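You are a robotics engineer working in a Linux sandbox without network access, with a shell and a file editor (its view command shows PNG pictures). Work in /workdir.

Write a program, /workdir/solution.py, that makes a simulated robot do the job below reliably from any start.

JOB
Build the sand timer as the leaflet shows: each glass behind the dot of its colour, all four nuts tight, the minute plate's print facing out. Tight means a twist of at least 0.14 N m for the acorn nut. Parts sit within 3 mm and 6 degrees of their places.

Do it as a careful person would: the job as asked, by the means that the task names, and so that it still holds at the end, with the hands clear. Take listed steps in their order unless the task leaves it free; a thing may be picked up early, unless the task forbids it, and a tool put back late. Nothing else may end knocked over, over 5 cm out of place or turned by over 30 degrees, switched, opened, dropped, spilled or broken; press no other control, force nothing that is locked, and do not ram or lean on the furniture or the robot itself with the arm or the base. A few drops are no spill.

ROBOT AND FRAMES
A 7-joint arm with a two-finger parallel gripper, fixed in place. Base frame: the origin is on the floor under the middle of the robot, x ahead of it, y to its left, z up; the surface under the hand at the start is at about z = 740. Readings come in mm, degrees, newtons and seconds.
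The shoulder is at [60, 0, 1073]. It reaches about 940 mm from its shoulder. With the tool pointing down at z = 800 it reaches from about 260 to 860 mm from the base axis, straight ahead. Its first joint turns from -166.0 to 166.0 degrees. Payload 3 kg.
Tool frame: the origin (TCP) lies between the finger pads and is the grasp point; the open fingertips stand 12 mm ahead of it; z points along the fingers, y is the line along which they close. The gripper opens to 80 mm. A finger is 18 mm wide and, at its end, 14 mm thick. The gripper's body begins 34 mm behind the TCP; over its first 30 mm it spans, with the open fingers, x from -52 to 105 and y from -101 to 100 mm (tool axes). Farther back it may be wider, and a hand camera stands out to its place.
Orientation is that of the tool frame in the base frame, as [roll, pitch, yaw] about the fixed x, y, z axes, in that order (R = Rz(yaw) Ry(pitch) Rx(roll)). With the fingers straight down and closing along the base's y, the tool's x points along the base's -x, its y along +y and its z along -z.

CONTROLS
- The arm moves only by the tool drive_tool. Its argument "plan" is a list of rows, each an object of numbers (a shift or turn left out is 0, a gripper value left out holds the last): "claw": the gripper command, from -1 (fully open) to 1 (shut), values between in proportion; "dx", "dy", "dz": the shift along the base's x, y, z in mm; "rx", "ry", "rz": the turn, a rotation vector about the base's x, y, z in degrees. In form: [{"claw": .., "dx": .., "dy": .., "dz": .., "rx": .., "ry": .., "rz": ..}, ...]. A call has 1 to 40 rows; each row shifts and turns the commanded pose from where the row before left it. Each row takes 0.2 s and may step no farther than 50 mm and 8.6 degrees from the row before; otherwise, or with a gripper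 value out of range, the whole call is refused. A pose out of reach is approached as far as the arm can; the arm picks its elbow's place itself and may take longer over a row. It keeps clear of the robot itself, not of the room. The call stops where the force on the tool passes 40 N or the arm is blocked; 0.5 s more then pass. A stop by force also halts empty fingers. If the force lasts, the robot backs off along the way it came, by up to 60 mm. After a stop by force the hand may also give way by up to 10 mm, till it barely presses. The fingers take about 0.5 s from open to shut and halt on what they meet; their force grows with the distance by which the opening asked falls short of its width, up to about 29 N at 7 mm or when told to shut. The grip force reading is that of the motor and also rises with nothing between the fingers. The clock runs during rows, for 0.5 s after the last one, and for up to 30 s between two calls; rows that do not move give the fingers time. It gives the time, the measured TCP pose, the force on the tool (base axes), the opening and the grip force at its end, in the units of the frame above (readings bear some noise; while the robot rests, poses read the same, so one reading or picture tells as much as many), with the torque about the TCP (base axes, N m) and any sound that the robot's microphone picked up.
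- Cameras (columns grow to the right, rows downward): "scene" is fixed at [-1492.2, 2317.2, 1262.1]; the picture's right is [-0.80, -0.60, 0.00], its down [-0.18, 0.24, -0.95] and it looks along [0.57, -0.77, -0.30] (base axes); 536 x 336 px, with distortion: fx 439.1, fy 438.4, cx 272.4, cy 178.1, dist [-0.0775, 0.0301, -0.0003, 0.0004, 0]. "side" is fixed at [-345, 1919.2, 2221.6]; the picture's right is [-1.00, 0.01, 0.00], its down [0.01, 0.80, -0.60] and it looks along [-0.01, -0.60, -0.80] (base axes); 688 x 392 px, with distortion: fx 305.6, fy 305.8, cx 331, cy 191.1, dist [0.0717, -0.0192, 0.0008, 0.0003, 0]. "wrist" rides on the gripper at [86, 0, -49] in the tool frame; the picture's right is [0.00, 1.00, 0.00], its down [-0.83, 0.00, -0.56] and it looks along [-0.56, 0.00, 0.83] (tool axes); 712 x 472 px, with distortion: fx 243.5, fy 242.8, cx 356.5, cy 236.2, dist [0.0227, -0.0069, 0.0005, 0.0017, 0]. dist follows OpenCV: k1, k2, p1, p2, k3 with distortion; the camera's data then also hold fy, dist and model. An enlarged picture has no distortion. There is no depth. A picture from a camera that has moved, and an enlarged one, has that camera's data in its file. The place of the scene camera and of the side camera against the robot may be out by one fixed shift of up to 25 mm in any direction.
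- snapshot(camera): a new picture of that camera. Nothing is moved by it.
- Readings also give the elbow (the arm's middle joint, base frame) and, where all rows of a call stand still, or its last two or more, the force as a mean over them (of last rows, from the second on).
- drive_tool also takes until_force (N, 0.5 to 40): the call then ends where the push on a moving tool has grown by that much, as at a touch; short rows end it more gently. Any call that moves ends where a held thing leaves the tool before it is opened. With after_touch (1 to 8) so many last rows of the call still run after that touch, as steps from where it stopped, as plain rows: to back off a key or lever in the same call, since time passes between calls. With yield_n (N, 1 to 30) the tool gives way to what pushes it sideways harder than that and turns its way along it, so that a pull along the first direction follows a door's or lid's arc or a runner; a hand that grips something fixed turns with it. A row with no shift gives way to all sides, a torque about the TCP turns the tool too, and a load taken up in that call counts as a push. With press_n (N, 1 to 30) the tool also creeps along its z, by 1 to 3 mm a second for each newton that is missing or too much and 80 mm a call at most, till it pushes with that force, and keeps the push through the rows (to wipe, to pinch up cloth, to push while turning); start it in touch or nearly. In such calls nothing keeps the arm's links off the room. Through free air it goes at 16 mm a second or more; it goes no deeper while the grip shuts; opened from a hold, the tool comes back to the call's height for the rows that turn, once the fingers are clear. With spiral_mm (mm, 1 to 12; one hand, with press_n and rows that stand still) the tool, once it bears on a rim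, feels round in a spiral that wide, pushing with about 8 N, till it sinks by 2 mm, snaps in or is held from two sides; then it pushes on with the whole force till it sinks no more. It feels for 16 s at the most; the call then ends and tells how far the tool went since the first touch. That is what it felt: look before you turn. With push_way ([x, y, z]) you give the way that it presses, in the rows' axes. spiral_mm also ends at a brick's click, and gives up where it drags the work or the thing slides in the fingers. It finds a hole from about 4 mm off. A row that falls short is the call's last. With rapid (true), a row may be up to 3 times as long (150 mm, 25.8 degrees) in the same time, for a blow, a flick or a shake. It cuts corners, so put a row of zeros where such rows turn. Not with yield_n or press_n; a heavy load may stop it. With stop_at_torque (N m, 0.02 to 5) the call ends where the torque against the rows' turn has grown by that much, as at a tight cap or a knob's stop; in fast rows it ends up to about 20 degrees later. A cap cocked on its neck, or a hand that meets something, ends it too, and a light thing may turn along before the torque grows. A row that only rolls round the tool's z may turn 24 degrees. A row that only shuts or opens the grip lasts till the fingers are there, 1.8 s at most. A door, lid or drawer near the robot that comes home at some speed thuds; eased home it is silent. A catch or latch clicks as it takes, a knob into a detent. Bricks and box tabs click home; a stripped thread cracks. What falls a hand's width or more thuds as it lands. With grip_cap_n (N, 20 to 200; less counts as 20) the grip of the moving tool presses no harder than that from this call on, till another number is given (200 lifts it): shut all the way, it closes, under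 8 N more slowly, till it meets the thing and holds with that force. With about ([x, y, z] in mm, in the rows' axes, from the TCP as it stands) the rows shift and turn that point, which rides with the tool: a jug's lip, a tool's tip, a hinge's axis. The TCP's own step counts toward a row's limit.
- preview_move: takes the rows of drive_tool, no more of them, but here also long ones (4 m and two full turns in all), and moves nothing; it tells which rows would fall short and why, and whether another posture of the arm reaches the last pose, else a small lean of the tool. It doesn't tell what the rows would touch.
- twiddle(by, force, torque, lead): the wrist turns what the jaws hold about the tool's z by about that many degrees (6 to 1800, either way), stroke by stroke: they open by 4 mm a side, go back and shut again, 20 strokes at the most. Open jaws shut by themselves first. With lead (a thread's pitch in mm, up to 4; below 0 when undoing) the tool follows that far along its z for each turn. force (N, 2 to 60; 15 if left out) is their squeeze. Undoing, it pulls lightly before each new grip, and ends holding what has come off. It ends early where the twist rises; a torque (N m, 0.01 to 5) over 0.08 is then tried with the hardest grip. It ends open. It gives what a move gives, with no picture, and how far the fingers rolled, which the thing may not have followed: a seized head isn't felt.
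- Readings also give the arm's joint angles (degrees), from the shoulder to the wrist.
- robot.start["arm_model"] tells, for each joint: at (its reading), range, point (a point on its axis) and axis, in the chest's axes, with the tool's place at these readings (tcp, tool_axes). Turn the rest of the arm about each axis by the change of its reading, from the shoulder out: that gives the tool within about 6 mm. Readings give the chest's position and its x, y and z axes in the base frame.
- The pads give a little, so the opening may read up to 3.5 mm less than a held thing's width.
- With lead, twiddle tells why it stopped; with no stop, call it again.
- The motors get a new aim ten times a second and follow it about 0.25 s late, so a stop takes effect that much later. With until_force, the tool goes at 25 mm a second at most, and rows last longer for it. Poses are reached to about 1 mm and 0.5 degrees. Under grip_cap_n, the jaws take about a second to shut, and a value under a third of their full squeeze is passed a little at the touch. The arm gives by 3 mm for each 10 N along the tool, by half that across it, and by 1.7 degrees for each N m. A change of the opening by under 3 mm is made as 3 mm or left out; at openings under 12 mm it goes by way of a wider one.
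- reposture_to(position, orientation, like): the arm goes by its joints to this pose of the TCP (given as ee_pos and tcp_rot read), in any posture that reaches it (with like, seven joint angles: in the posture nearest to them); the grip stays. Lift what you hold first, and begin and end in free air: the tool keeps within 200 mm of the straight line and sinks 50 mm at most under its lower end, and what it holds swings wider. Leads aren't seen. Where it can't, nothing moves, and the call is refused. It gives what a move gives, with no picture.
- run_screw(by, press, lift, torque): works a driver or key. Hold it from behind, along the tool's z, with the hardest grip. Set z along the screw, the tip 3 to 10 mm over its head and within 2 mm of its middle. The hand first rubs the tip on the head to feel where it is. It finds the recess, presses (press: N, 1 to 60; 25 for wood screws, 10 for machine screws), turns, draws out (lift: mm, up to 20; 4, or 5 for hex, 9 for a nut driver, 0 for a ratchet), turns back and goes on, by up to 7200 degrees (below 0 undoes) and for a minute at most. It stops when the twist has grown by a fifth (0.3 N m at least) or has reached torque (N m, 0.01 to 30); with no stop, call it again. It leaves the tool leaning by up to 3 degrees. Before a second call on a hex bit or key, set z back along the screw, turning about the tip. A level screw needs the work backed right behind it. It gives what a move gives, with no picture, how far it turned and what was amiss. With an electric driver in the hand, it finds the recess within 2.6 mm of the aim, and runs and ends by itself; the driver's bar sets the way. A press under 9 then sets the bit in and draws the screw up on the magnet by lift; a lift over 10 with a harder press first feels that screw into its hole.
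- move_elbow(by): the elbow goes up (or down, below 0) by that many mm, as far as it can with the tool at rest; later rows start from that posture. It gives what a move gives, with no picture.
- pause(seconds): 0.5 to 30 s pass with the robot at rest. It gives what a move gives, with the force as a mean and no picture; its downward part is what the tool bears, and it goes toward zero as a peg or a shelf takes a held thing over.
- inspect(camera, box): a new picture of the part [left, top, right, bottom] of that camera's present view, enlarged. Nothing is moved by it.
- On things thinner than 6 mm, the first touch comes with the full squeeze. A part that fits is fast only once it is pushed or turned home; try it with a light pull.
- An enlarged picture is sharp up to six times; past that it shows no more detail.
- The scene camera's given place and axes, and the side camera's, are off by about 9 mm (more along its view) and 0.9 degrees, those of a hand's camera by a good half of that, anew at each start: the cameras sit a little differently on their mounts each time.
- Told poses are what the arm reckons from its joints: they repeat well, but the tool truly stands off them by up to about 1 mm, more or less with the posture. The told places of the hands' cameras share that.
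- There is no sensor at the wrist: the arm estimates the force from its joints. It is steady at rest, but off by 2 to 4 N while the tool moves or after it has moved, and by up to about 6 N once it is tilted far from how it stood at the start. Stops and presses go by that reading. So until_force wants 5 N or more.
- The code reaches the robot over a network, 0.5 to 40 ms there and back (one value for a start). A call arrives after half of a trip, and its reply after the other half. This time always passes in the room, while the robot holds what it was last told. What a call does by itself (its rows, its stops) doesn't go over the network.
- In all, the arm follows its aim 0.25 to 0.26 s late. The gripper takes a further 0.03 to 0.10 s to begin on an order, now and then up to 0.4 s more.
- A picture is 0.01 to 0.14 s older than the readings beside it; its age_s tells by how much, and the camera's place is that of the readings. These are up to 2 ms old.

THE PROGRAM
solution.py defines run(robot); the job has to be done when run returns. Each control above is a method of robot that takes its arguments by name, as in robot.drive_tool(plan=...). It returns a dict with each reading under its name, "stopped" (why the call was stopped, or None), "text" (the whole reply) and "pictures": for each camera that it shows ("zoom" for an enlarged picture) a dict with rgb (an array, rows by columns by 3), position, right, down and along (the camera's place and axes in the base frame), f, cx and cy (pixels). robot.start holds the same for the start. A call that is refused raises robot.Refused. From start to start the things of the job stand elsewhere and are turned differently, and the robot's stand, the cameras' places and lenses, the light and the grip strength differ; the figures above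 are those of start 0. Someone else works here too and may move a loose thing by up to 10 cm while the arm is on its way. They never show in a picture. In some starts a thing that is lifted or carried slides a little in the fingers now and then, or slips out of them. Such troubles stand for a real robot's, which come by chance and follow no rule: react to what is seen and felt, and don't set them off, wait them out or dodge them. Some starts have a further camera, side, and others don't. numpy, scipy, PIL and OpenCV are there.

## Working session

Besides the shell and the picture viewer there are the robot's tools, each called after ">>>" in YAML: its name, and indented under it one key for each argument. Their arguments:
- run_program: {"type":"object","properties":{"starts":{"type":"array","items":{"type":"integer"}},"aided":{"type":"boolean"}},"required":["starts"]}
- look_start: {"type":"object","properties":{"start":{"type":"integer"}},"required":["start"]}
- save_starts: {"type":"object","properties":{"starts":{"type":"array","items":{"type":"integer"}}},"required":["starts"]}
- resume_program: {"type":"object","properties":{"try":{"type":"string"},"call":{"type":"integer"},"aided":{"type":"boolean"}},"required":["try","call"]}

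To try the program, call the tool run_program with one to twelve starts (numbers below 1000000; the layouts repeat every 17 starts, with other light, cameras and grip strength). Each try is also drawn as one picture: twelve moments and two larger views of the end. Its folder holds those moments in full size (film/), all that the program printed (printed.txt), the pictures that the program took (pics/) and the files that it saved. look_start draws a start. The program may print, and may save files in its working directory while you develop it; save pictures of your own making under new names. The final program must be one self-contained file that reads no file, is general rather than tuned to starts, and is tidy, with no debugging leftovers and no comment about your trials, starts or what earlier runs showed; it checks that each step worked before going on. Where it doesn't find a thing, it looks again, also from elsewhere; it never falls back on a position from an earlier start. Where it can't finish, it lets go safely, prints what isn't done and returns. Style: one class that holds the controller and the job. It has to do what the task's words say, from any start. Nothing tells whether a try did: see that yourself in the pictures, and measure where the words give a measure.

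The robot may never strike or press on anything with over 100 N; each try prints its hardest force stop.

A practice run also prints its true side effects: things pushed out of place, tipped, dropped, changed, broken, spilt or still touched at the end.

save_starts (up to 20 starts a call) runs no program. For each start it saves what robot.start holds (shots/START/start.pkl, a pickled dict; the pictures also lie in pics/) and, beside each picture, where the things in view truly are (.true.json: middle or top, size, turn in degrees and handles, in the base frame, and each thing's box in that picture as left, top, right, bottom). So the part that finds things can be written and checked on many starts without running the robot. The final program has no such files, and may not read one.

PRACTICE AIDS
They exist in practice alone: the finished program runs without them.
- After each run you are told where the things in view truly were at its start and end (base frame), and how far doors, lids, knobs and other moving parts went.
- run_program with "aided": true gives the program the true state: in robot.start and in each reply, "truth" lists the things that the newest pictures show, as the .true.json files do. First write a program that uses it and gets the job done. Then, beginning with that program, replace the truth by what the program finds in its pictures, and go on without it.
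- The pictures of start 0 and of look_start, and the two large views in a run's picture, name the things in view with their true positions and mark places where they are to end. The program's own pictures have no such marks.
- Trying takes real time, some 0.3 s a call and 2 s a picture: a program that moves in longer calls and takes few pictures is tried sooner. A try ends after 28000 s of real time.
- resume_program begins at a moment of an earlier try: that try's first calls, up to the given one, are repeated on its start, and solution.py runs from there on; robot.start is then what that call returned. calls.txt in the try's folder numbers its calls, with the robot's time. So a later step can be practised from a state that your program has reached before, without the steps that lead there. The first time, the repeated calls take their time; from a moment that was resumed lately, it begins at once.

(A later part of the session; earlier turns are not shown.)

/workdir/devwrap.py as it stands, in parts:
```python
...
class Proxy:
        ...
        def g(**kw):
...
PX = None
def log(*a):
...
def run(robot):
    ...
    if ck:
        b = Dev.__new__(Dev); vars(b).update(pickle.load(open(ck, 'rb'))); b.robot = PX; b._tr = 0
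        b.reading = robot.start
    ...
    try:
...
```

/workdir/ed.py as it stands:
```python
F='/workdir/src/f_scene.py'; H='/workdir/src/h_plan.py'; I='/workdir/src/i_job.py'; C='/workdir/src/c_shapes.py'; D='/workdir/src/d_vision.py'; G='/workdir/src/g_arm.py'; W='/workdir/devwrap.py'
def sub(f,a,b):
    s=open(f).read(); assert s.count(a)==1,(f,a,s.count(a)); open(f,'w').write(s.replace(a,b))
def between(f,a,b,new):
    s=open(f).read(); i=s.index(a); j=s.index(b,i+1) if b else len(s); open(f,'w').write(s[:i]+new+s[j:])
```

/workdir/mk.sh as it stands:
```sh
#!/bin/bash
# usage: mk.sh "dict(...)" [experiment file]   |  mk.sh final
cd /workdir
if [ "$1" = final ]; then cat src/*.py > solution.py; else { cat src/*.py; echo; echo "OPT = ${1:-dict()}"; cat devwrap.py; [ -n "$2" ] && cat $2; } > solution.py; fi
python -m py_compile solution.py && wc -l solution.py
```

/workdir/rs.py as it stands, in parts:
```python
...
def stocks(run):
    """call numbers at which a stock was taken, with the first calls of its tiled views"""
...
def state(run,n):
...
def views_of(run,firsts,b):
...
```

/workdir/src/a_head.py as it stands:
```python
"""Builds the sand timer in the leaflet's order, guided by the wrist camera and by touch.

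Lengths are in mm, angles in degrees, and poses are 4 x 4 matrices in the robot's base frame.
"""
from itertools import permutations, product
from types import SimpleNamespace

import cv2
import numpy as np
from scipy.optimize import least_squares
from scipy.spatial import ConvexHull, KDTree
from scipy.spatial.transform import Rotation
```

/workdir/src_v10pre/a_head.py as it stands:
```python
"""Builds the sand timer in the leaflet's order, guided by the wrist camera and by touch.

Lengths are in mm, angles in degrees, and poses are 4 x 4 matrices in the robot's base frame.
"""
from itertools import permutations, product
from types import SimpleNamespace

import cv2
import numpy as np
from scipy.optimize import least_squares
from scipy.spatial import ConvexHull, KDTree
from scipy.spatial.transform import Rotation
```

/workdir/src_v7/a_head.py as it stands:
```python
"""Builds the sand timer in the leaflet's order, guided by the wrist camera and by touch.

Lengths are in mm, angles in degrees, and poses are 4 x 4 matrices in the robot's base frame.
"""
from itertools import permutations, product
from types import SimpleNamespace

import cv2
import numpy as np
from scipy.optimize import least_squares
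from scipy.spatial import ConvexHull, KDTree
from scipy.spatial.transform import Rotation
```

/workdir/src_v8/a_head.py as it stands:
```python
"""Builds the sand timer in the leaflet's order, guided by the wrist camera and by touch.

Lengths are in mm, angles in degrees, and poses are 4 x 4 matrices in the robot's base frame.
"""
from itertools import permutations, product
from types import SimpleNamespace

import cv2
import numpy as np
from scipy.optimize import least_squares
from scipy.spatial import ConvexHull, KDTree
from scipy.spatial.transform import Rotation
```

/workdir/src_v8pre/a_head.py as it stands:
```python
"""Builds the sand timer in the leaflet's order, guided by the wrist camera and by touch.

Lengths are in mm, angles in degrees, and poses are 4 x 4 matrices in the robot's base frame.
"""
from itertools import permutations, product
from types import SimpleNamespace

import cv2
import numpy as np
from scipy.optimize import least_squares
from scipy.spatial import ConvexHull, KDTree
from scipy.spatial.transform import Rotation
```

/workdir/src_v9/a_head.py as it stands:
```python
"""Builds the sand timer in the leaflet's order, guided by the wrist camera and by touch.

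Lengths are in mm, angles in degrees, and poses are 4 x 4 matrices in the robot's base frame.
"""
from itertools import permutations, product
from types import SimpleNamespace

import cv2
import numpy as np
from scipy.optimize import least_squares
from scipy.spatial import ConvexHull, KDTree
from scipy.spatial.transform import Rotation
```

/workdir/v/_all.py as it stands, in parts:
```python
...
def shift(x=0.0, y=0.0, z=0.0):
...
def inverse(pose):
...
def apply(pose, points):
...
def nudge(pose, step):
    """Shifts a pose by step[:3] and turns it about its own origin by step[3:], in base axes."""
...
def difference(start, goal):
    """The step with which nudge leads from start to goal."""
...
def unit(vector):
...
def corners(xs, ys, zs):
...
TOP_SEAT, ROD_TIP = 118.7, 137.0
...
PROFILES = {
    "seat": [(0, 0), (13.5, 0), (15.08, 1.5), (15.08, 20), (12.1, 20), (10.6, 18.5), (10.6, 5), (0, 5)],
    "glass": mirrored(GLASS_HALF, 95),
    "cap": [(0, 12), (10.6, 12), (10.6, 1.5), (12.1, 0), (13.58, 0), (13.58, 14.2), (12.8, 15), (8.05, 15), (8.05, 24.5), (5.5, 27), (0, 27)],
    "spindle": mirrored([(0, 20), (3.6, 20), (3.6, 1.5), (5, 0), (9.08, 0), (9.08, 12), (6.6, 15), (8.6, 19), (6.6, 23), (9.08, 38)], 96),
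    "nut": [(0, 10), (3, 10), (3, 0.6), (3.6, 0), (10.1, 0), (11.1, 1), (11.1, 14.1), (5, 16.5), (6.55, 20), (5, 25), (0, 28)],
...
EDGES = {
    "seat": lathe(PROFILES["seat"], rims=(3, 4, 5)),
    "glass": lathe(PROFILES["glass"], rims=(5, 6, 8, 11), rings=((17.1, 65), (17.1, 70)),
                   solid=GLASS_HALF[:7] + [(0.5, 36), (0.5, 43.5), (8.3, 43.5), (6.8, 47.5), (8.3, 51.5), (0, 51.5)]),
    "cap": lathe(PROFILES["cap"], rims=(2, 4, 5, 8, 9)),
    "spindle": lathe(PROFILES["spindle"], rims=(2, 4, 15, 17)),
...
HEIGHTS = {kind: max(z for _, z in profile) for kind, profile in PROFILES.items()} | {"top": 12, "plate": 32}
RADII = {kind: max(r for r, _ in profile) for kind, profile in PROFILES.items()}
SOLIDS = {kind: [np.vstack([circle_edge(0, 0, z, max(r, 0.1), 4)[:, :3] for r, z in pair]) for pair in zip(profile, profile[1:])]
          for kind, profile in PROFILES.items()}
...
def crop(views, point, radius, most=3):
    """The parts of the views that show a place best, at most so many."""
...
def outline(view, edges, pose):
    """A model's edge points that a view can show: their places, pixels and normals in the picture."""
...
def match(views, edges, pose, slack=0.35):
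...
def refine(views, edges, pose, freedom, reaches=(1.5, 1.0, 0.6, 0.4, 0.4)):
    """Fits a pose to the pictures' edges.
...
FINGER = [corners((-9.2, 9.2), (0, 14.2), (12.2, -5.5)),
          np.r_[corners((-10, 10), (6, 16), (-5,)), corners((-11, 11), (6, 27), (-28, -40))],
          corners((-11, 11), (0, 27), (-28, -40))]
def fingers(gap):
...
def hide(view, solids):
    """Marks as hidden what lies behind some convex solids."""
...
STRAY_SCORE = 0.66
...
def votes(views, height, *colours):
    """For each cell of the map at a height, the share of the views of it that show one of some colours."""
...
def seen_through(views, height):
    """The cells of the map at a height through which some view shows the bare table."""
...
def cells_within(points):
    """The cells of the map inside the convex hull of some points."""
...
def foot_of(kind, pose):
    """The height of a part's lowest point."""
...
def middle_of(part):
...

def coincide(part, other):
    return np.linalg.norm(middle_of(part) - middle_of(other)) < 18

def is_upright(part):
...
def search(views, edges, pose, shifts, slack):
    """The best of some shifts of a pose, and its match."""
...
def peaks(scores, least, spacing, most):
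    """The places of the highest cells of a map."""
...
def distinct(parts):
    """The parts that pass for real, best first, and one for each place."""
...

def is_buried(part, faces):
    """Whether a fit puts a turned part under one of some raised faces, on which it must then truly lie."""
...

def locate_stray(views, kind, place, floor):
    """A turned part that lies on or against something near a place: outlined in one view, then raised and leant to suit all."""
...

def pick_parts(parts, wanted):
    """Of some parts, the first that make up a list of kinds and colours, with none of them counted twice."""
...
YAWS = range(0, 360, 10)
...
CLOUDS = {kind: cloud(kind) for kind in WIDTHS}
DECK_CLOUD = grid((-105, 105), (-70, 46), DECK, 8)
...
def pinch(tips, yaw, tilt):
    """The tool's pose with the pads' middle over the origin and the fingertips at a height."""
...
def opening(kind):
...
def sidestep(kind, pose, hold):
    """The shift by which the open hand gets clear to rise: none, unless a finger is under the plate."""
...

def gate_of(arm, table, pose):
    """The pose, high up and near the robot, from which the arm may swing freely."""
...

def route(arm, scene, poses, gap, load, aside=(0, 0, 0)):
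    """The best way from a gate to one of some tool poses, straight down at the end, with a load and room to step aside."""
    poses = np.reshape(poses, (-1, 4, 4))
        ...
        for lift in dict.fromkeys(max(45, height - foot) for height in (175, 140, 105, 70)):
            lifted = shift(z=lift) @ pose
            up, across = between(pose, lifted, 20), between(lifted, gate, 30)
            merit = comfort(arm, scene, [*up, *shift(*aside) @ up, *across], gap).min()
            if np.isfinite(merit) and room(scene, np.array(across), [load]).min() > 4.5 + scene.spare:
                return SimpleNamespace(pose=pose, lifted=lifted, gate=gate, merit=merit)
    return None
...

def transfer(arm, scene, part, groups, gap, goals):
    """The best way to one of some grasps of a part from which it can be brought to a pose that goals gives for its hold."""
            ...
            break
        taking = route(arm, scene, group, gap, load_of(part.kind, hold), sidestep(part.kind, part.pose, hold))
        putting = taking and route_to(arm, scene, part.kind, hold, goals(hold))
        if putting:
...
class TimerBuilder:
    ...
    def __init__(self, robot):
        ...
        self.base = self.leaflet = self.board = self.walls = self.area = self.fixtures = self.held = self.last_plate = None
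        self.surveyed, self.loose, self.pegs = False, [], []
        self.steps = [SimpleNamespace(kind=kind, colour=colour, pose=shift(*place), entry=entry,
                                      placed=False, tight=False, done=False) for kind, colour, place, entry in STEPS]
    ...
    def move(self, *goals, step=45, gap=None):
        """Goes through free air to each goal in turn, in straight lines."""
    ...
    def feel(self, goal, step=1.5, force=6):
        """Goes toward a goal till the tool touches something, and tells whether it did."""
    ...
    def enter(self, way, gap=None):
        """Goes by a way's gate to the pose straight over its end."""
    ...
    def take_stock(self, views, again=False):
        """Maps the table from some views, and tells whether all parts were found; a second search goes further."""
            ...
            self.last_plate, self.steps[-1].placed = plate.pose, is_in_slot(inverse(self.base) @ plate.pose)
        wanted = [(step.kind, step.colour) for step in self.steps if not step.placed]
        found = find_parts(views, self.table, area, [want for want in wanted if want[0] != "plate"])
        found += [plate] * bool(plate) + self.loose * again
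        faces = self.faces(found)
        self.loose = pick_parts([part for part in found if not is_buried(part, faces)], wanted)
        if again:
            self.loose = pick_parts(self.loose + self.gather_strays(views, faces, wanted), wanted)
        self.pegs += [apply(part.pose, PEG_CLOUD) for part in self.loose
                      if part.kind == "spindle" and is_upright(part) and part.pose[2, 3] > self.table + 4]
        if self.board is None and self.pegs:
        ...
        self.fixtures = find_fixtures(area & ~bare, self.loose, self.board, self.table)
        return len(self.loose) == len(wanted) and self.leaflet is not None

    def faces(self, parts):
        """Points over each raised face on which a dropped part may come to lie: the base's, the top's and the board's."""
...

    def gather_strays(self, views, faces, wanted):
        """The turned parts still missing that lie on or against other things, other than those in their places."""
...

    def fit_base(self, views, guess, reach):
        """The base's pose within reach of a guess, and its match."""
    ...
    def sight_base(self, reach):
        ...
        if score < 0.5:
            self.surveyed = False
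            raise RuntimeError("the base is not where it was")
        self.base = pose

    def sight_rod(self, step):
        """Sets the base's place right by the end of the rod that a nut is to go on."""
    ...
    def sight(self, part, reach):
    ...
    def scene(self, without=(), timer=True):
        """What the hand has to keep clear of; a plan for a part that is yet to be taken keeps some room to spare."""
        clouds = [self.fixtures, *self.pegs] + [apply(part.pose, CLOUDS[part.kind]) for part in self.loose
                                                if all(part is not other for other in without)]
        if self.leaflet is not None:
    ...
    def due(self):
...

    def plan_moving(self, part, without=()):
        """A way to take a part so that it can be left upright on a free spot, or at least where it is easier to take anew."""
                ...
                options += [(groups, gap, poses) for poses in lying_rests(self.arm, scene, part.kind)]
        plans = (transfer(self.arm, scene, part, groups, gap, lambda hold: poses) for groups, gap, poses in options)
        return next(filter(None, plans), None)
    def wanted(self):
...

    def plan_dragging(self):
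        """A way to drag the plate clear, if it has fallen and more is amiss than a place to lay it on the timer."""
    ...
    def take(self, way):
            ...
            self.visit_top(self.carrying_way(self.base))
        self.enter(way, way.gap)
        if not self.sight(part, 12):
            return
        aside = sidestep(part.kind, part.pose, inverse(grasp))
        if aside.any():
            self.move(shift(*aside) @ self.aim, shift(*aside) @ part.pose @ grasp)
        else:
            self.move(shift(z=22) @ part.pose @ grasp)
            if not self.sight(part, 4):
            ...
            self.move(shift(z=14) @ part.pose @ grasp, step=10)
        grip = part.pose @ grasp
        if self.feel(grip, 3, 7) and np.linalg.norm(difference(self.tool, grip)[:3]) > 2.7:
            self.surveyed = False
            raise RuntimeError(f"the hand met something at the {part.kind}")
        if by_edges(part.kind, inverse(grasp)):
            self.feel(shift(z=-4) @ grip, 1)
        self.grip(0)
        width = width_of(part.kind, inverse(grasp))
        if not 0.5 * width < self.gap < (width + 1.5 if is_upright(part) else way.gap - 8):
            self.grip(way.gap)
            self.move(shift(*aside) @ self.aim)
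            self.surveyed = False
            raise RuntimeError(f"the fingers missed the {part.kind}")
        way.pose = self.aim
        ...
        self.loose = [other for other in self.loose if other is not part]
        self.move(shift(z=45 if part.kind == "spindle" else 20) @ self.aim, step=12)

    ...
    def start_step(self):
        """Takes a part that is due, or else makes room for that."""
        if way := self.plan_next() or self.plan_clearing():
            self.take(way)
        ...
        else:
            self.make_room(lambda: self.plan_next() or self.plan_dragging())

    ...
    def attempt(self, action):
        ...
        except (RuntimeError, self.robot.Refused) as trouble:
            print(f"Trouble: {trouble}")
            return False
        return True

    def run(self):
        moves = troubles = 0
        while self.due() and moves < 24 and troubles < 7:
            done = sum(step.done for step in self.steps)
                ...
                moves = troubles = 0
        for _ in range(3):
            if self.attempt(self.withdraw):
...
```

View /workdir/v/m.png

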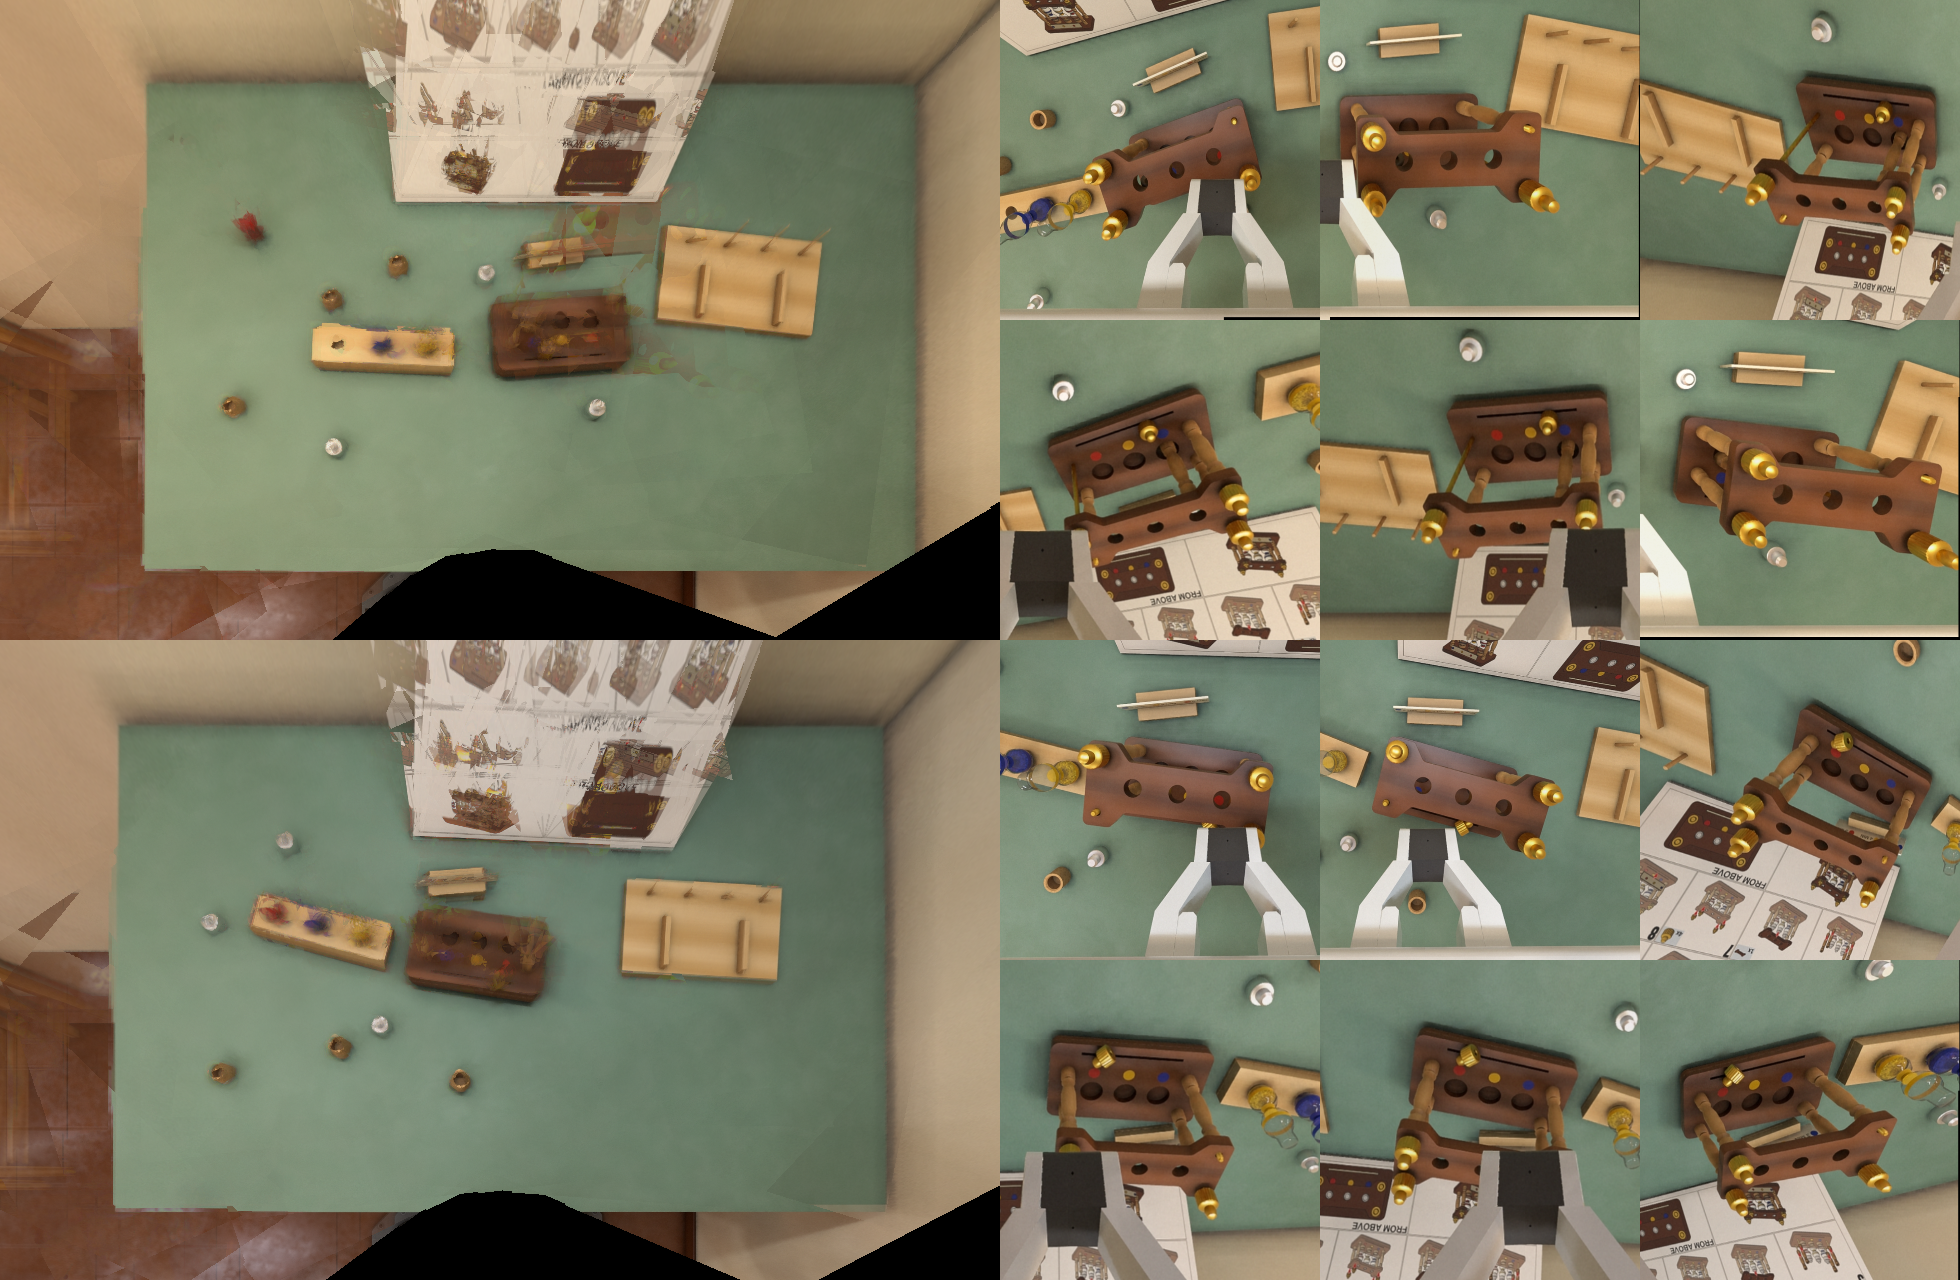

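```bash
cd /workdir; python - <<'E'
from ed import *
between(F,'def locate_stray','def pick_parts','''def locate_stray(locate, views, kind, place, floor):
    """A turned part on or against something near a place: outlined in one view, then raised and leant to suit them all."""
    edges, middle = EDGES[kind], shift(z=HEIGHTS[kind] / 2)
    near = crop(views, place, 0.7 * HEIGHTS[kind] + 25, 4)
    part = locate(near[:1], kind, place, 21, floor)
    if near and part.score > 0.3:
        ray = middle_of(part) - near[0].pose[:3, 3]
        shifts, hinge = np.outer(np.arange(-20, 25), ray / ray[2]), unit(np.cross(part.pose[:3, 2], ray))
        leans, freedom = ([0], np.eye(6)[:3]) if is_upright(part) else (range(-24, 25, 4), np.eye(6))
        poses = (nudge(part.pose @ middle, np.r_[0, 0, 0, lean * hinge]) @ inverse(middle) for lean in leans)
        pose = max((search(near, edges, pose, shifts, 1.5) for pose in poses), key=lambda entry: entry[1])[0]
        part.pose = refine(near, edges, pose, 2 * freedom, (2, 1.5, 1, 0.6, 0.4))
    part.score = match(near, edges, part.pose, 0.5)
    return part


def find_strays(views, floor, area, kind, colour):
    """The sure fits of a turned part, wherever an area of the map shows its colour over a floor."""
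    parts = []
    for locate, rise in (locate_fallen, RADII[kind] - 5), (locate_standing, {"spindle": 70, "glass": 20}.get(kind, 5)):
        shown = votes(views, floor + rise, colour) * (area & ~seen_through(views, floor + rise))
        parts += [locate_stray(locate, views, kind, np.r_[seed, floor + rise], floor)
                  for seed in peaks(cv2.blur(shown, (3, 3)), 0.4, 27, 150)]
    return [SimpleNamespace(**{**vars(part), "colour": colour}) for part in parts if part.score > STRAY_SCORE]


def masked(views, solids):
    """Copies of some views in which what lies behind some convex solids is hidden."""
    copies = [SimpleNamespace(**{key: vars(view)[key] for key in ("rgb", "hidden", "centre", "focal", "pose", "table")}) for view in views]
    for view in copies:
        hide(view, solids)
    return copies


def is_seen_at(views, kind, pose):
    """Whether the two views that show it best have a part at a pose."""
    shape = apply(pose, CLOUDS[kind])
    near = crop(views, shape.mean(0), np.ptp(shape, axis=0).max() / 2 + 12, len(views))
    scores = sorted(match([view], EDGES[kind], refine([view], EDGES[kind], pose, np.eye(6)[:3]), 0.5) for view in near)
    return sum(scores[-2:]) / 2 > STRAY_SCORE


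''')
between(I,'''        faces = self.faces(found)''','''        self.pegs +=''','''        faces = self.faces(found)
        self.loose = pick_parts([part for part in found if not is_buried(part, faces)], wanted)
        if again:
            self.gather_strays(views)
''')
sub(I,'''        wanted = [(step.kind, step.colour) for step in self.steps if not step.placed]
''','''        wanted = self.unplaced()
''')
sub(I,'return len(self.loose) == len(wanted) and','return len(self.loose) == len(self.unplaced()) and')
between(I,'    def gather_strays','    def fit_base','''    def unplaced(self):
        return [(step.kind, step.colour) for step in self.steps if not step.placed]

    def missing(self):
        return Counter(self.unplaced()) - Counter((part.kind, part.colour) for part in self.loose)

    def gather_strays(self, views):
        """Searches for the missing parts on, against and under other things, and then in their very places."""
        placed = [SimpleNamespace(kind=step.kind, pose=self.base @ step.pose) for step in self.steps if step.placed]
        below = masked(views, [apply(top.pose, solid) for top in placed if top.kind == "top" for solid in SOLIDS["top"]])
        floors = [(below, self.table + 8, self.area)]
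        floors += [(views, face[0, 2], cells_within(face)) for face in self.faces([]) if face[0, 2] > self.table + TOP_SEAT]
        strays = [part for want in self.missing() if want[0] in PROFILES for floor in floors for part in find_strays(*floor, *want)]
        places = [SimpleNamespace(kind=step.kind, pose=self.base @ step.pose) for step in self.steps if step.placed or step.kind != "nut"]
        strays = [part for part in distinct(strays) if not any(part.kind == place.kind and coincide(part, place) for place in places)]
        self.loose = pick_parts(self.loose + strays, self.unplaced())
        for step in self.due():
            place = self.base @ step.pose
            if (step.kind, step.colour) in self.missing() and step.kind not in ("nut", "plate") and not step.placed \\
                    and is_seen_at(views, step.kind, place):
                stations = [place @ pinch(HEIGHTS[step.kind] + 25, yaw, 0) for yaw in YAWS]
                step.way = route(self.arm, self.scene(), stations, opening(step.kind), FINGER[0])
                step.placed = bool(step.way)

''')
between(I,'        moves = troubles = 0\n        while','        for _ in range(3)','''        moves = 0
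        while self.due() and moves < 48 and max(self.troubles.values(), default=0) < 6:
            done = sum(step.done for step in self.steps)
            self.attempt(self.advance)
            moves += 1
            if sum(step.done for step in self.steps) > done:
                moves, self.troubles, self.bumps = 0, Counter(), []
''')
sub(I,'''            print(f"Trouble: {trouble}")
''','''            print(f"Trouble: {trouble}")
            self.troubles[str(trouble).split(":")[0]] += 1
''')
sub(I,'''        self.surveyed, self.loose, self.pegs = False, [], []
''','''        self.surveyed, self.loose, self.pegs, self.bumps, self.troubles = False, [], [], [], Counter()
''')
sub(I,'clouds = [self.fixtures, *self.pegs] + [apply(part.pose, CLOUDS[part.kind]) for part in self.loose\n                                                if all(part is not other for other in without)]',
 'clouds = [self.fixtures, *self.pegs, *self.bumps]\n        clouds += [apply(part.pose, CLOUDS[part.kind]) for part in self.loose if all(part is not other for other in without)]')
sub(I,'''> 2.7:
            self.surveyed = False
''','''> 2.7:
            self.surveyed = False
            if self.troubles[f"the hand met something at the {part.kind}"]:
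                self.bumps.append(apply(self.tool, corners((0,), (-way.gap / 2 - 10, way.gap / 2 + 10), (12,))))
''')
sub('/workdir/src/a_head.py','from itertools','from collections import Counter\nfrom itertools')
E
cat > t59.py <<'E'
from rs import *
s=int(sys.argv[1]); k=int(sys.argv[2])
run=f'runs/040_start{s}'; st=[x for x in stocks(run) if len(x[1])>6]; n,firsts=st[k]; b=state(run,n)[0]; b.bumps=[]; b.troubles=Counter()
views=views_of(run,firsts,b)
real=g['find_strays']; seen=g['is_seen_at']
def spy(views,floor,area,kind,colour):
    g['STRAY_SCORE']=0.0
    t=time.process_time(); r=real(views,floor,area,kind,colour); print(s,'%.0f'%floor,kind,len(r),'%.1f s'%(time.process_time()-t)); g['STRAY_SCORE']=0.66
    for p in sorted(r,key=lambda p:-p.score)[:5]: print('    %.2f'%p.score,middle_of(p),p.pose[:3,2].round(2).tolist())
    return [p for p in r if p.score>.66]
def spy2(views,kind,pose):
    sc=[x for x in np.arange(0,1,.04) if (g.__setitem__('STRAY_SCORE',x) or True) and False]
    shape = apply(pose, CLOUDS[kind]); near = crop(views, shape.mean(0), np.ptp(shape, axis=0).max() / 2 + 12, len(views))
    print('  seen at',pose[:3,3],np.round(sorted(match([view], EDGES[kind], refine([view], EDGES[kind], pose, np.eye(6)[:3]), 0.5) for view in near),2).tolist()[-4:])
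    g['STRAY_SCORE']=0.66
    return seen(views,kind,pose)
g['find_strays']=spy; g['is_seen_at']=spy2
b.take_stock(views[:6]); print(s,n,b.take_stock(views,again=True),b.missing(),[x.kind for x in b.steps if x.placed and not x.done])
for p in b.loose:
    if p.kind==b.due()[0].kind: 
        w=b.plan_fitting(p) or b.plan_moving(p); print('  ',p.kind,middle_of(p),'%.2f'%p.score,w and (w.pose[:3,2].round(2).tolist(),w.gap,round(w.merit)))
E
export OMP_NUM_THREADS=1; (for a in "239 -1" "243 1" "244 0"; do python t59.py $a; done > v/a.txt 2>&1 &  for a in "233 -1" "241 1"; do python t59.py $a; done > v/b.txt 2>&1; wait); cat v/a.txt v/b.txt
```

```text
239 748 nut 8 4.0 s
    0.74 [591.9   3.1 773.2] [0.57, -0.82, 0.01]
    0.50 [670.8 219.7 766.6] [-0.12, 0.88, -0.45]
    0.46 [667.5 212.6 786.5] [0.0, 0.0, 1.0]
    0.44 [589.1   7.3 773.7] [0.0, 0.0, 1.0]
    0.41 [587.    9.2 781.3] [0.0, 0.0, 1.0]
239 871 nut 8 5.1 s
    0.91 [673.6 -48.2 888.8] [0.0, 0.0, 1.0]
    0.90 [697.4 110.2 888.6] [0.0, 0.0, 1.0]
    0.89 [618.1 -39.7 888.9] [0.0, 0.0, 1.0]
    0.43 [677.7 -52.2 878.7] [0.63, -0.61, -0.48]
    0.40 [615.7 -34.4 883.4] [-0.4, 0.89, 0.21]
239 700 True Counter() []
   nut [591.9   3.1 773.2] 0.74 None
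Traceback (most recent call last):
  File "/workdir/t59.py", line 18, in <module>
    b.take_stock(views[:6]); print(s,n,b.take_stock(views,again=True),b.missing(),[x.kind for x in b.steps if x.placed and not x.done])
    ~~~~~~~~~~~~^^^^^^^^^^^
  File "/workdir/v/_all.py", line 1664, in take_stock
    area = self.area & ~cells_within(apply(self.base, BASE_CLOUD))
                                     ~~~~~^^^^^^^^^^^^^^^^^^^^^^^
  File "/workdir/v/_all.py", line 39, in apply
    return np.asarray(points, float) @ pose[:3, :3].T + pose[:3, 3]
                                       ~~~~^^^^^^^^
TypeError: 'NoneType' object is not subscriptable
Traceback (most recent call last):
  File "/workdir/t59.py", line 18, in <module>
    b.take_stock(views[:6]); print(s,n,b.take_stock(views,again=True),b.missing(),[x.kind for x in b.steps if x.placed and not x.done])
    ~~~~~~~~~~~~^^^^^^^^^^^
  File "/workdir/v/_all.py", line 1664, in take_stock
    area = self.area & ~cells_within(apply(self.base, BASE_CLOUD))
                                     ~~~~~^^^^^^^^^^^^^^^^^^^^^^^
  File "/workdir/v/_all.py", line 39, in apply
    return np.asarray(points, float) @ pose[:3, :3].T + pose[:3, 3]
                                       ~~~~^^^^^^^^
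TypeError: 'NoneType' object is not subscriptable
233 748 nut 6 3.6 s
    0.73 [575.3 -66.  777. ] [0.0, 0.0, 1.0]
    0.47 [583.9 -66.6 775.2] [0.87, -0.04, -0.5]
    0.42 [594.5 121.2 773.5] [0.0, 0.0, 1.0]
    0.35 [605.4 116.2 761.4] [-0.95, 0.17, 0.27]
    0.31 [596.2 -92.7 755.8] [0.0, 0.0, 1.0]
233 871 nut 8 5.2 s
    0.89 [592.6 -13.5 889. ] [0.0, 0.0, 1.0]
    0.88 [ 604.5 -173.4  888.9] [0.0, 0.0, 1.0]
    0.87 [648.5  -9.4 889.2] [0.0, 0.0, 1.0]
    0.43 [ 601.4 -180.1  881.1] [-0.42, -0.9, -0.13]
    0.40 [588.9 -18.7 882.6] [-0.57, -0.82, 0.05]
233 934 True Counter() []
   nut [575.3 -66.  777. ] 0.73 None
241 748 spindle 111 83.6 s
    0.83 [ 789.4 -282.3  796.7] [0.0, 0.0, 1.0]
    0.82 [ 707.3 -130.5  819.9] [0.0, 0.0, 1.0]
    0.81 [ 707.3 -130.5  819.8] [0.0, 0.0, 1.0]
    0.81 [ 790.5 -102.4  797.8] [0.0, 0.0, 1.0]
    0.81 [ 790.5 -102.4  797.8] [0.0, 0.0, 1.0]
241 192 True Counter() []
   spindle [ 790.  -282.6  795.9] 0.75 ([0.0, 0.0, -1.0], 32, -4)
   spindle [ 790.2 -162.4  795.9] 0.71 ([0.0, 0.0, -1.0], 32, -2)
   spindle [ 791.  -103.2  795.9] 0.71 ([0.0, 0.0, -1.0], 32, -2)
   spindle [ 707.3 -130.5  819.9] 0.82 ([0.0, 0.0, -1.0], 32, -2)
```

```bash
cd /workdir; python - <<'E'
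from ed import *
sub(H,'''def route(arm, scene, poses, gap, load, aside=(0, 0, 0)):
    """The best way from a gate to one of some tool poses, straight down at the end, with a load and room to step aside."""''','''def route(arm, scene, poses, gap, load, aside=(0, 0, 0), slant=0):
    """The best way from a gate straight down to one of some tool poses, with a load and room to step aside.

    With a slant, so many mm at the way's end run along the fingers.
    """''')
sub(H,'''            lifted = shift(z=lift) @ pose
            up, across = between(pose, lifted, 20), between(lifted, gate, 30)
''','''            lifted = shift(z=lift) @ pose @ shift(z=-slant)
            up = between(pose, pose @ shift(z=-slant), 20)[:-1] + between(pose @ shift(z=-slant), lifted, 20)
            across = between(lifted, gate, 30)
''')
sub(H,'SimpleNamespace(pose=pose, lifted=lifted, gate=gate, merit=merit)','SimpleNamespace(pose=pose, slant=slant, lifted=lifted, gate=gate, merit=merit)')
sub(H,'def transfer(arm, scene, part, groups, gap, goals):','def transfer(arm, scene, part, groups, gap, goals, slant=0):')
sub(H,'sidestep(part.kind, part.pose, hold))\n        putting','sidestep(part.kind, part.pose, hold), slant)\n        putting')
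sub(I,'def plan_moving(self, part, without=()):','def plan_moving(self, part, without=(), slant=0):')
sub(I,'lambda hold: poses) for groups','lambda hold: poses, slant) for groups')
sub(I,'''    def plan_dragging(self):''','''    def plan_fishing(self):
        """A way to reach in at a slant for a part that has fallen onto the base."""
        fallen = [part for part in self.wanted() if part.kind in PROFILES and is_over(part, apply(self.base, DECK_CLOUD))]
        return next(filter(None, (self.plan_moving(part, slant=55) for part in fallen)), None)

    def plan_dragging(self):''')
sub(I,'self.plan_next() or self.plan_clearing():','self.plan_next() or self.plan_fishing() or self.plan_clearing():')
sub(I,'lambda: self.plan_next() or self.plan_dragging()','lambda: self.plan_next() or self.plan_dragging()')
between(I,'''            self.move(shift(z=22) @ part.pose @ grasp)''','''        grip = part.pose @ grasp''','''            self.move(backed(part.pose @ grasp, way.slant, 22))
            if not self.sight(part, 4):
                return
            self.move(backed(part.pose @ grasp, way.slant, 14), step=10)
''')
sub(I,'''        self.enter(way, way.gap)
        if not self.sight(part, 12):
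            return
''','''        self.enter(way, way.gap)
        if way.slant:
            self.move(backed(way.pose, way.slant, 22))
        if not self.sight(part, 12):
            return
''')
sub(I,'''        if self.feel(grip, 3, 7) and np.linalg.norm(difference(self.tool, grip)[:3]) > 2.7:
            self.surveyed = False
            if self.troubles[f"the hand met something at the {part.kind}"]:
                self.bumps.append(apply(self.tool, corners((0,), (-way.gap / 2 - 10, way.gap / 2 + 10), (12,))))
            raise RuntimeError(f"the hand met something at the {part.kind}")
''','''        if self.feel(grip, 3, 7) and np.linalg.norm(difference(self.tool, grip)[:3]) > 2.7:
            trouble, self.surveyed = f"the hand met something at the {part.kind}", False
            if self.troubles[trouble]:
                self.bumps.append(apply(self.tool, corners((0,), (-way.gap / 2 - 10, way.gap / 2 + 10), (12,))))
            self.move(backed(self.aim, way.slant, 0), step=12)
            raise RuntimeError(trouble)
''')
sub(I,'''            self.move(shift(*aside) @ self.aim)
            self.surveyed = False
''','''            self.move(backed(shift(*aside) @ self.aim, way.slant, 0), step=12)
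            self.surveyed = False
''')
sub(I,'''        self.move(shift(z=45 if part.kind == "spindle" else 20) @ self.aim, step=12)''','''        self.move(backed(self.aim, way.slant, 45 if part.kind == "spindle" else 20), step=12)''')
sub(H,'''def gate_of(''','''def backed(pose, slant, rise):
    """A tool pose drawn back along its fingers by a slant, or else raised."""
    return pose @ shift(z=-slant) if slant else shift(z=rise) @ pose


def gate_of(''')
between(F,'def is_buried','def locate_stray','''def is_over(part, face):
    """Whether a part's middle lies within a face's outline."""
    return (cells_within(face) & cells_within(middle_of(part)[None])).any()


def is_buried(part, faces):
    """Whether a fit puts a turned part under one of some raised faces, on which it must then truly lie."""
    return part.kind in PROFILES and any(foot_of(part.kind, part.pose) < face[:, 2].mean() - 4 and is_over(part, face) for face in faces)


''')
E
sed -i 's/w=b.plan_fitting(p) or b.plan_moving(p)/w=b.plan_fitting(p) or b.plan_moving(p) or b.plan_fishing()/; s/b=state(run,n)\[0\]; b.bumps/b=state(run,n)[0]; b=b if b.base is not None else state(run,n)[1]; b.bumps/' t59.py
export OMP_NUM_THREADS=1; (for a in "239 -1" "244 1"; do python t59.py $a; done > v/a.txt 2>&1 &  for a in "233 -1" "243 2"; do python t59.py $a; done > v/b.txt 2>&1; wait); cat v/a.txt v/b.txt
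```

```text
239 748 nut 8 3.7 s
    0.74 [591.9   3.1 773.2] [0.57, -0.82, 0.01]
    0.50 [670.8 219.7 766.6] [-0.12, 0.88, -0.45]
    0.46 [667.5 212.6 786.5] [0.0, 0.0, 1.0]
    0.44 [589.1   7.3 773.7] [0.0, 0.0, 1.0]
    0.41 [587.    9.2 781.3] [0.0, 0.0, 1.0]
239 871 nut 8 4.5 s
    0.91 [673.6 -48.2 888.8] [0.0, 0.0, 1.0]
    0.90 [697.4 110.2 888.6] [0.0, 0.0, 1.0]
    0.89 [618.1 -39.7 888.9] [0.0, 0.0, 1.0]
    0.43 [677.7 -52.2 878.7] [0.63, -0.61, -0.48]
    0.40 [615.7 -34.4 883.4] [-0.4, 0.89, 0.21]
239 700 True Counter() []
   nut [591.9   3.1 773.2] 0.74 ([0.42, -0.07, -0.91], 50, -19)
244 748 spindle 114 91.7 s
    0.87 [ 775.6 -358.3  797.1] [0.0, 0.0, 1.0]
    0.86 [ 768.4 -298.9  797. ] [0.0, 0.0, 1.0]
    0.86 [ 775.6 -358.3  797. ] [0.0, 0.0, 1.0]
    0.86 [ 768.4 -298.9  797. ] [0.0, 0.0, 1.0]
    0.83 [671.2  35.9 810.7] [0.0, 0.0, 1.0]
244 142 True Counter() []
   spindle [ 776.  -358.9  795.9] 0.86 ([0.17, 0.03, -0.98], 32, -2)
   spindle [ 768.8 -299.2  795.9] 0.85 ([0.0, 0.0, -1.0], 32, -2)
   spindle [ 761.4 -239.4  795.9] 0.79 ([0.0, 0.0, -1.0], 32, -2)
   spindle [671.2  35.9 810.7] 0.83 ([0.0, 0.0, -1.0], 32, -2)
233 748 nut 6 3.3 s
    0.73 [575.3 -66.  777. ] [0.0, 0.0, 1.0]
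    0.47 [583.9 -66.6 775.2] [0.87, -0.04, -0.5]
    0.42 [594.5 121.2 773.5] [0.0, 0.0, 1.0]
    0.35 [605.4 116.2 761.4] [-0.95, 0.17, 0.27]
    0.31 [596.2 -92.7 755.8] [0.0, 0.0, 1.0]
233 871 nut 8 5.6 s
    0.89 [592.6 -13.5 889. ] [0.0, 0.0, 1.0]
    0.88 [ 604.5 -173.4  888.9] [0.0, 0.0, 1.0]
    0.87 [648.5  -9.4 889.2] [0.0, 0.0, 1.0]
    0.43 [ 601.4 -180.1  881.1] [-0.42, -0.9, -0.13]
    0.40 [588.9 -18.7 882.6] [-0.57, -0.82, 0.05]
233 934 True Counter() []
   nut [575.3 -66.  777. ] 0.73 ([0.71, 0.41, -0.57], 36, -25)
243 748 spindle 145 109.0 s
    0.90 [ 818.5 -316.7  797.7] [0.0, 0.0, 1.0]
    0.90 [ 818.5 -316.6  797.7] [0.0, 0.0, 1.0]
    0.88 [ 813.8 -256.8  797.6] [0.0, 0.0, 1.0]
    0.88 [ 813.8 -256.8  797.6] [0.0, 0.0, 1.0]
    0.88 [ 809.3 -196.8  797.6] [0.0, 0.0, 1.0]
  seen at [668.   85.4 761.9] [0.05, 0.06, 0.06, 0.13]
  seen at [648.   33.1 761.9] [0.11, 0.13, 0.14, 0.33]
  seen at [518.6 142.6 761.9] [0.04, 0.05, 0.06, 0.07]
  seen at [498.6  90.3 761.9] [0.03, 0.05, 0.09, 0.2]
243 172 False Counter({('spindle', 'wood'): 1}) []
   spindle [ 819.4 -317.8  795.9] 0.86 ([0.16, -0.06, -0.98], 32, -6)
   spindle [ 809.9 -197.4  795.9] 0.83 ([0.0, 0.0, -1.0], 32, -3)
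   spindle [ 814.5 -257.6  795.9] 0.81 ([0.16, 0.06, -0.98], 32, -2)
```

```bash
cd /workdir; python - <<'E'
from ed import *
sub(I,'''        places = [SimpleNamespace(kind=step.kind, pose=self.base @ step.pose) for step in self.steps if step.placed or step.kind != "nut"]
        strays = [part for part in distinct(strays) if not any(part.kind == place.kind and coincide(part, place) for place in places)]
''','''        places = [SimpleNamespace(kind=step.kind, pose=self.base @ step.pose) for step in self.steps if step.placed or step.kind != "nut"]
        strays = [part for part in distinct(strays) if not any(coincide(part, place, 8) for place in places)]
''')
sub(I,'''        placed = [SimpleNamespace(kind=step.kind, pose=self.base @ step.pose) for step in self.steps if step.placed]
        below = masked(views, [apply(top.pose, solid) for top in placed if top.kind == "top" for solid in SOLIDS["top"]])
        floors = [(below, self.table + 8, self.area)]
        floors += [(views, face[0, 2], cells_within(face)) for face in self.faces([]) if face[0, 2] > self.table + TOP_SEAT]
''','''        roof = [apply(self.base @ step.pose, solid) for step in self.steps if step.placed and step.kind == "top" for solid in SOLIDS["top"]]
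        floors = [(masked(views, roof), self.table + 8, self.area)]
        if roof:
            floors.append((views, np.max(roof, (0, 1))[2], cells_within(np.vstack(roof))))
''')
sub(F,'''def coincide(part, other):
    return np.linalg.norm(middle_of(part) - middle_of(other)) < 18''','''def coincide(part, other, within=17):
    return np.linalg.norm(middle_of(part) - middle_of(other)) < within''')
sub(I,'is_upright(part) and part.pose[2, 3] > self.table + 4]','is_upright(part) and 4 < part.pose[2, 3] - self.table < 10]')
sub(W,"b.robot = PX; b._tr = 0","b.robot = PX; b._tr = 0; b.bumps = []; b.troubles = Counter()")
E
ls runs/040_start239/ck06*; cat > exp23.py <<'E'
def experiment(b):
    for s in b.steps:
        if hasattr(s, 'way'): s.way.slant = 0
    install = b.install
    def stop(way): log('would install'); raise SystemExit
    b.install = stop
    b.run()
E
./mk.sh "dict(troubles=3, resume='/workdir/runs/040_start239/ck0633.pkl')" exp23.py; (OMP_NUM_THREADS=1 python t59.py 243 2 > v/b.txt 2>&1 &)
```

```text
runs/040_start239/ck0600.pkl
runs/040_start239/ck0607.pkl
runs/040_start239/ck0617.pkl
runs/040_start239/ck0632.pkl
runs/040_start239/ck0633.pkl
2420 solution.py
```

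>>> resume_program:
  try: "040_start239"
  call: 633
  aided: true

```text
start 239: the program ran to its end; ended at 998 s after 111 calls; force stops 0; side effects: timer nut0 is still touched; picture: runs/041_start239/film.png
truly, at the start (base frame, mm): timer base middle [646.0, 38.0, 808.0], turned -99.0 degrees; cork seat middle [446.0, 65.0, 750.0], turned -165.0 degrees; blue sand glass middle [687.0, 285.0, 793.0], turned 75.0 degrees; steel cap middle [534.0, 192.0, 753.0], turned -13.0 degrees; cork seat middle [458.0, 445.0, 750.0], turned 51.0 degrees; yellow sand glass middle [668.0, 217.0, 793.0], turned 75.0 degrees; steel cap middle [698.0, 462.0, 753.0], turned -86.0 degrees; cork seat middle [501.0, 258.0, 750.0], turned -62.0 degrees; red sand glass middle [705.0, 352.0, 793.0], turned 75.0 degrees; steel cap middle [826.0, 343.0, 753.0], turned -173.0 degrees; spindle middle [747.0, -237.0, 796.0], turned 87.0 degrees; spindle middle [744.0, -297.0, 796.0], turned 87.0 degrees; spindle middle [740.0, -356.0, 796.0], turned 87.0 degrees; spindle middle [737.0, -416.0, 796.0], turned 87.0 degrees; timer top middle [650.0, -353.0, 764.0], turned 90.0 degrees; minute plate middle [763.0, 71.0, 761.0], turned -86.0 degrees
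truly, at the end (base frame, mm): timer base middle [646.0, 38.0, 808.0], turned -99.0 degrees; cork seat middle [446.0, 65.0, 750.0], turned -165.0 degrees; blue sand glass middle [687.0, 285.0, 793.0], turned 75.0 degrees; steel cap middle [534.0, 192.0, 753.0], turned -13.0 degrees; cork seat middle [458.0, 445.0, 750.0], turned 51.0 degrees; yellow sand glass middle [668.0, 217.0, 793.0], turned 75.0 degrees; steel cap middle [698.0, 462.0, 753.0], turned -86.0 degrees; cork seat middle [501.0, 258.0, 750.0], turned -62.0 degrees; red sand glass middle [705.0, 352.0, 793.0], turned 75.0 degrees; steel cap middle [826.0, 343.0, 753.0], turned -173.0 degrees; spindle middle [618.0, -39.0, 810.0], turned 98.0 degrees; spindle middle [674.0, -47.0, 810.0], turned 112.0 degrees; spindle middle [697.0, 111.0, 810.0], turned -131.0 degrees; spindle middle [642.0, 119.0, 810.0], turned 115.0 degrees; timer top middle [658.0, 36.0, 864.0], turned 82.0 degrees; minute plate middle [763.0, 71.0, 761.0], turned -86.0 degrees
done 18/19 sim 998 real 201 cpu 43
```

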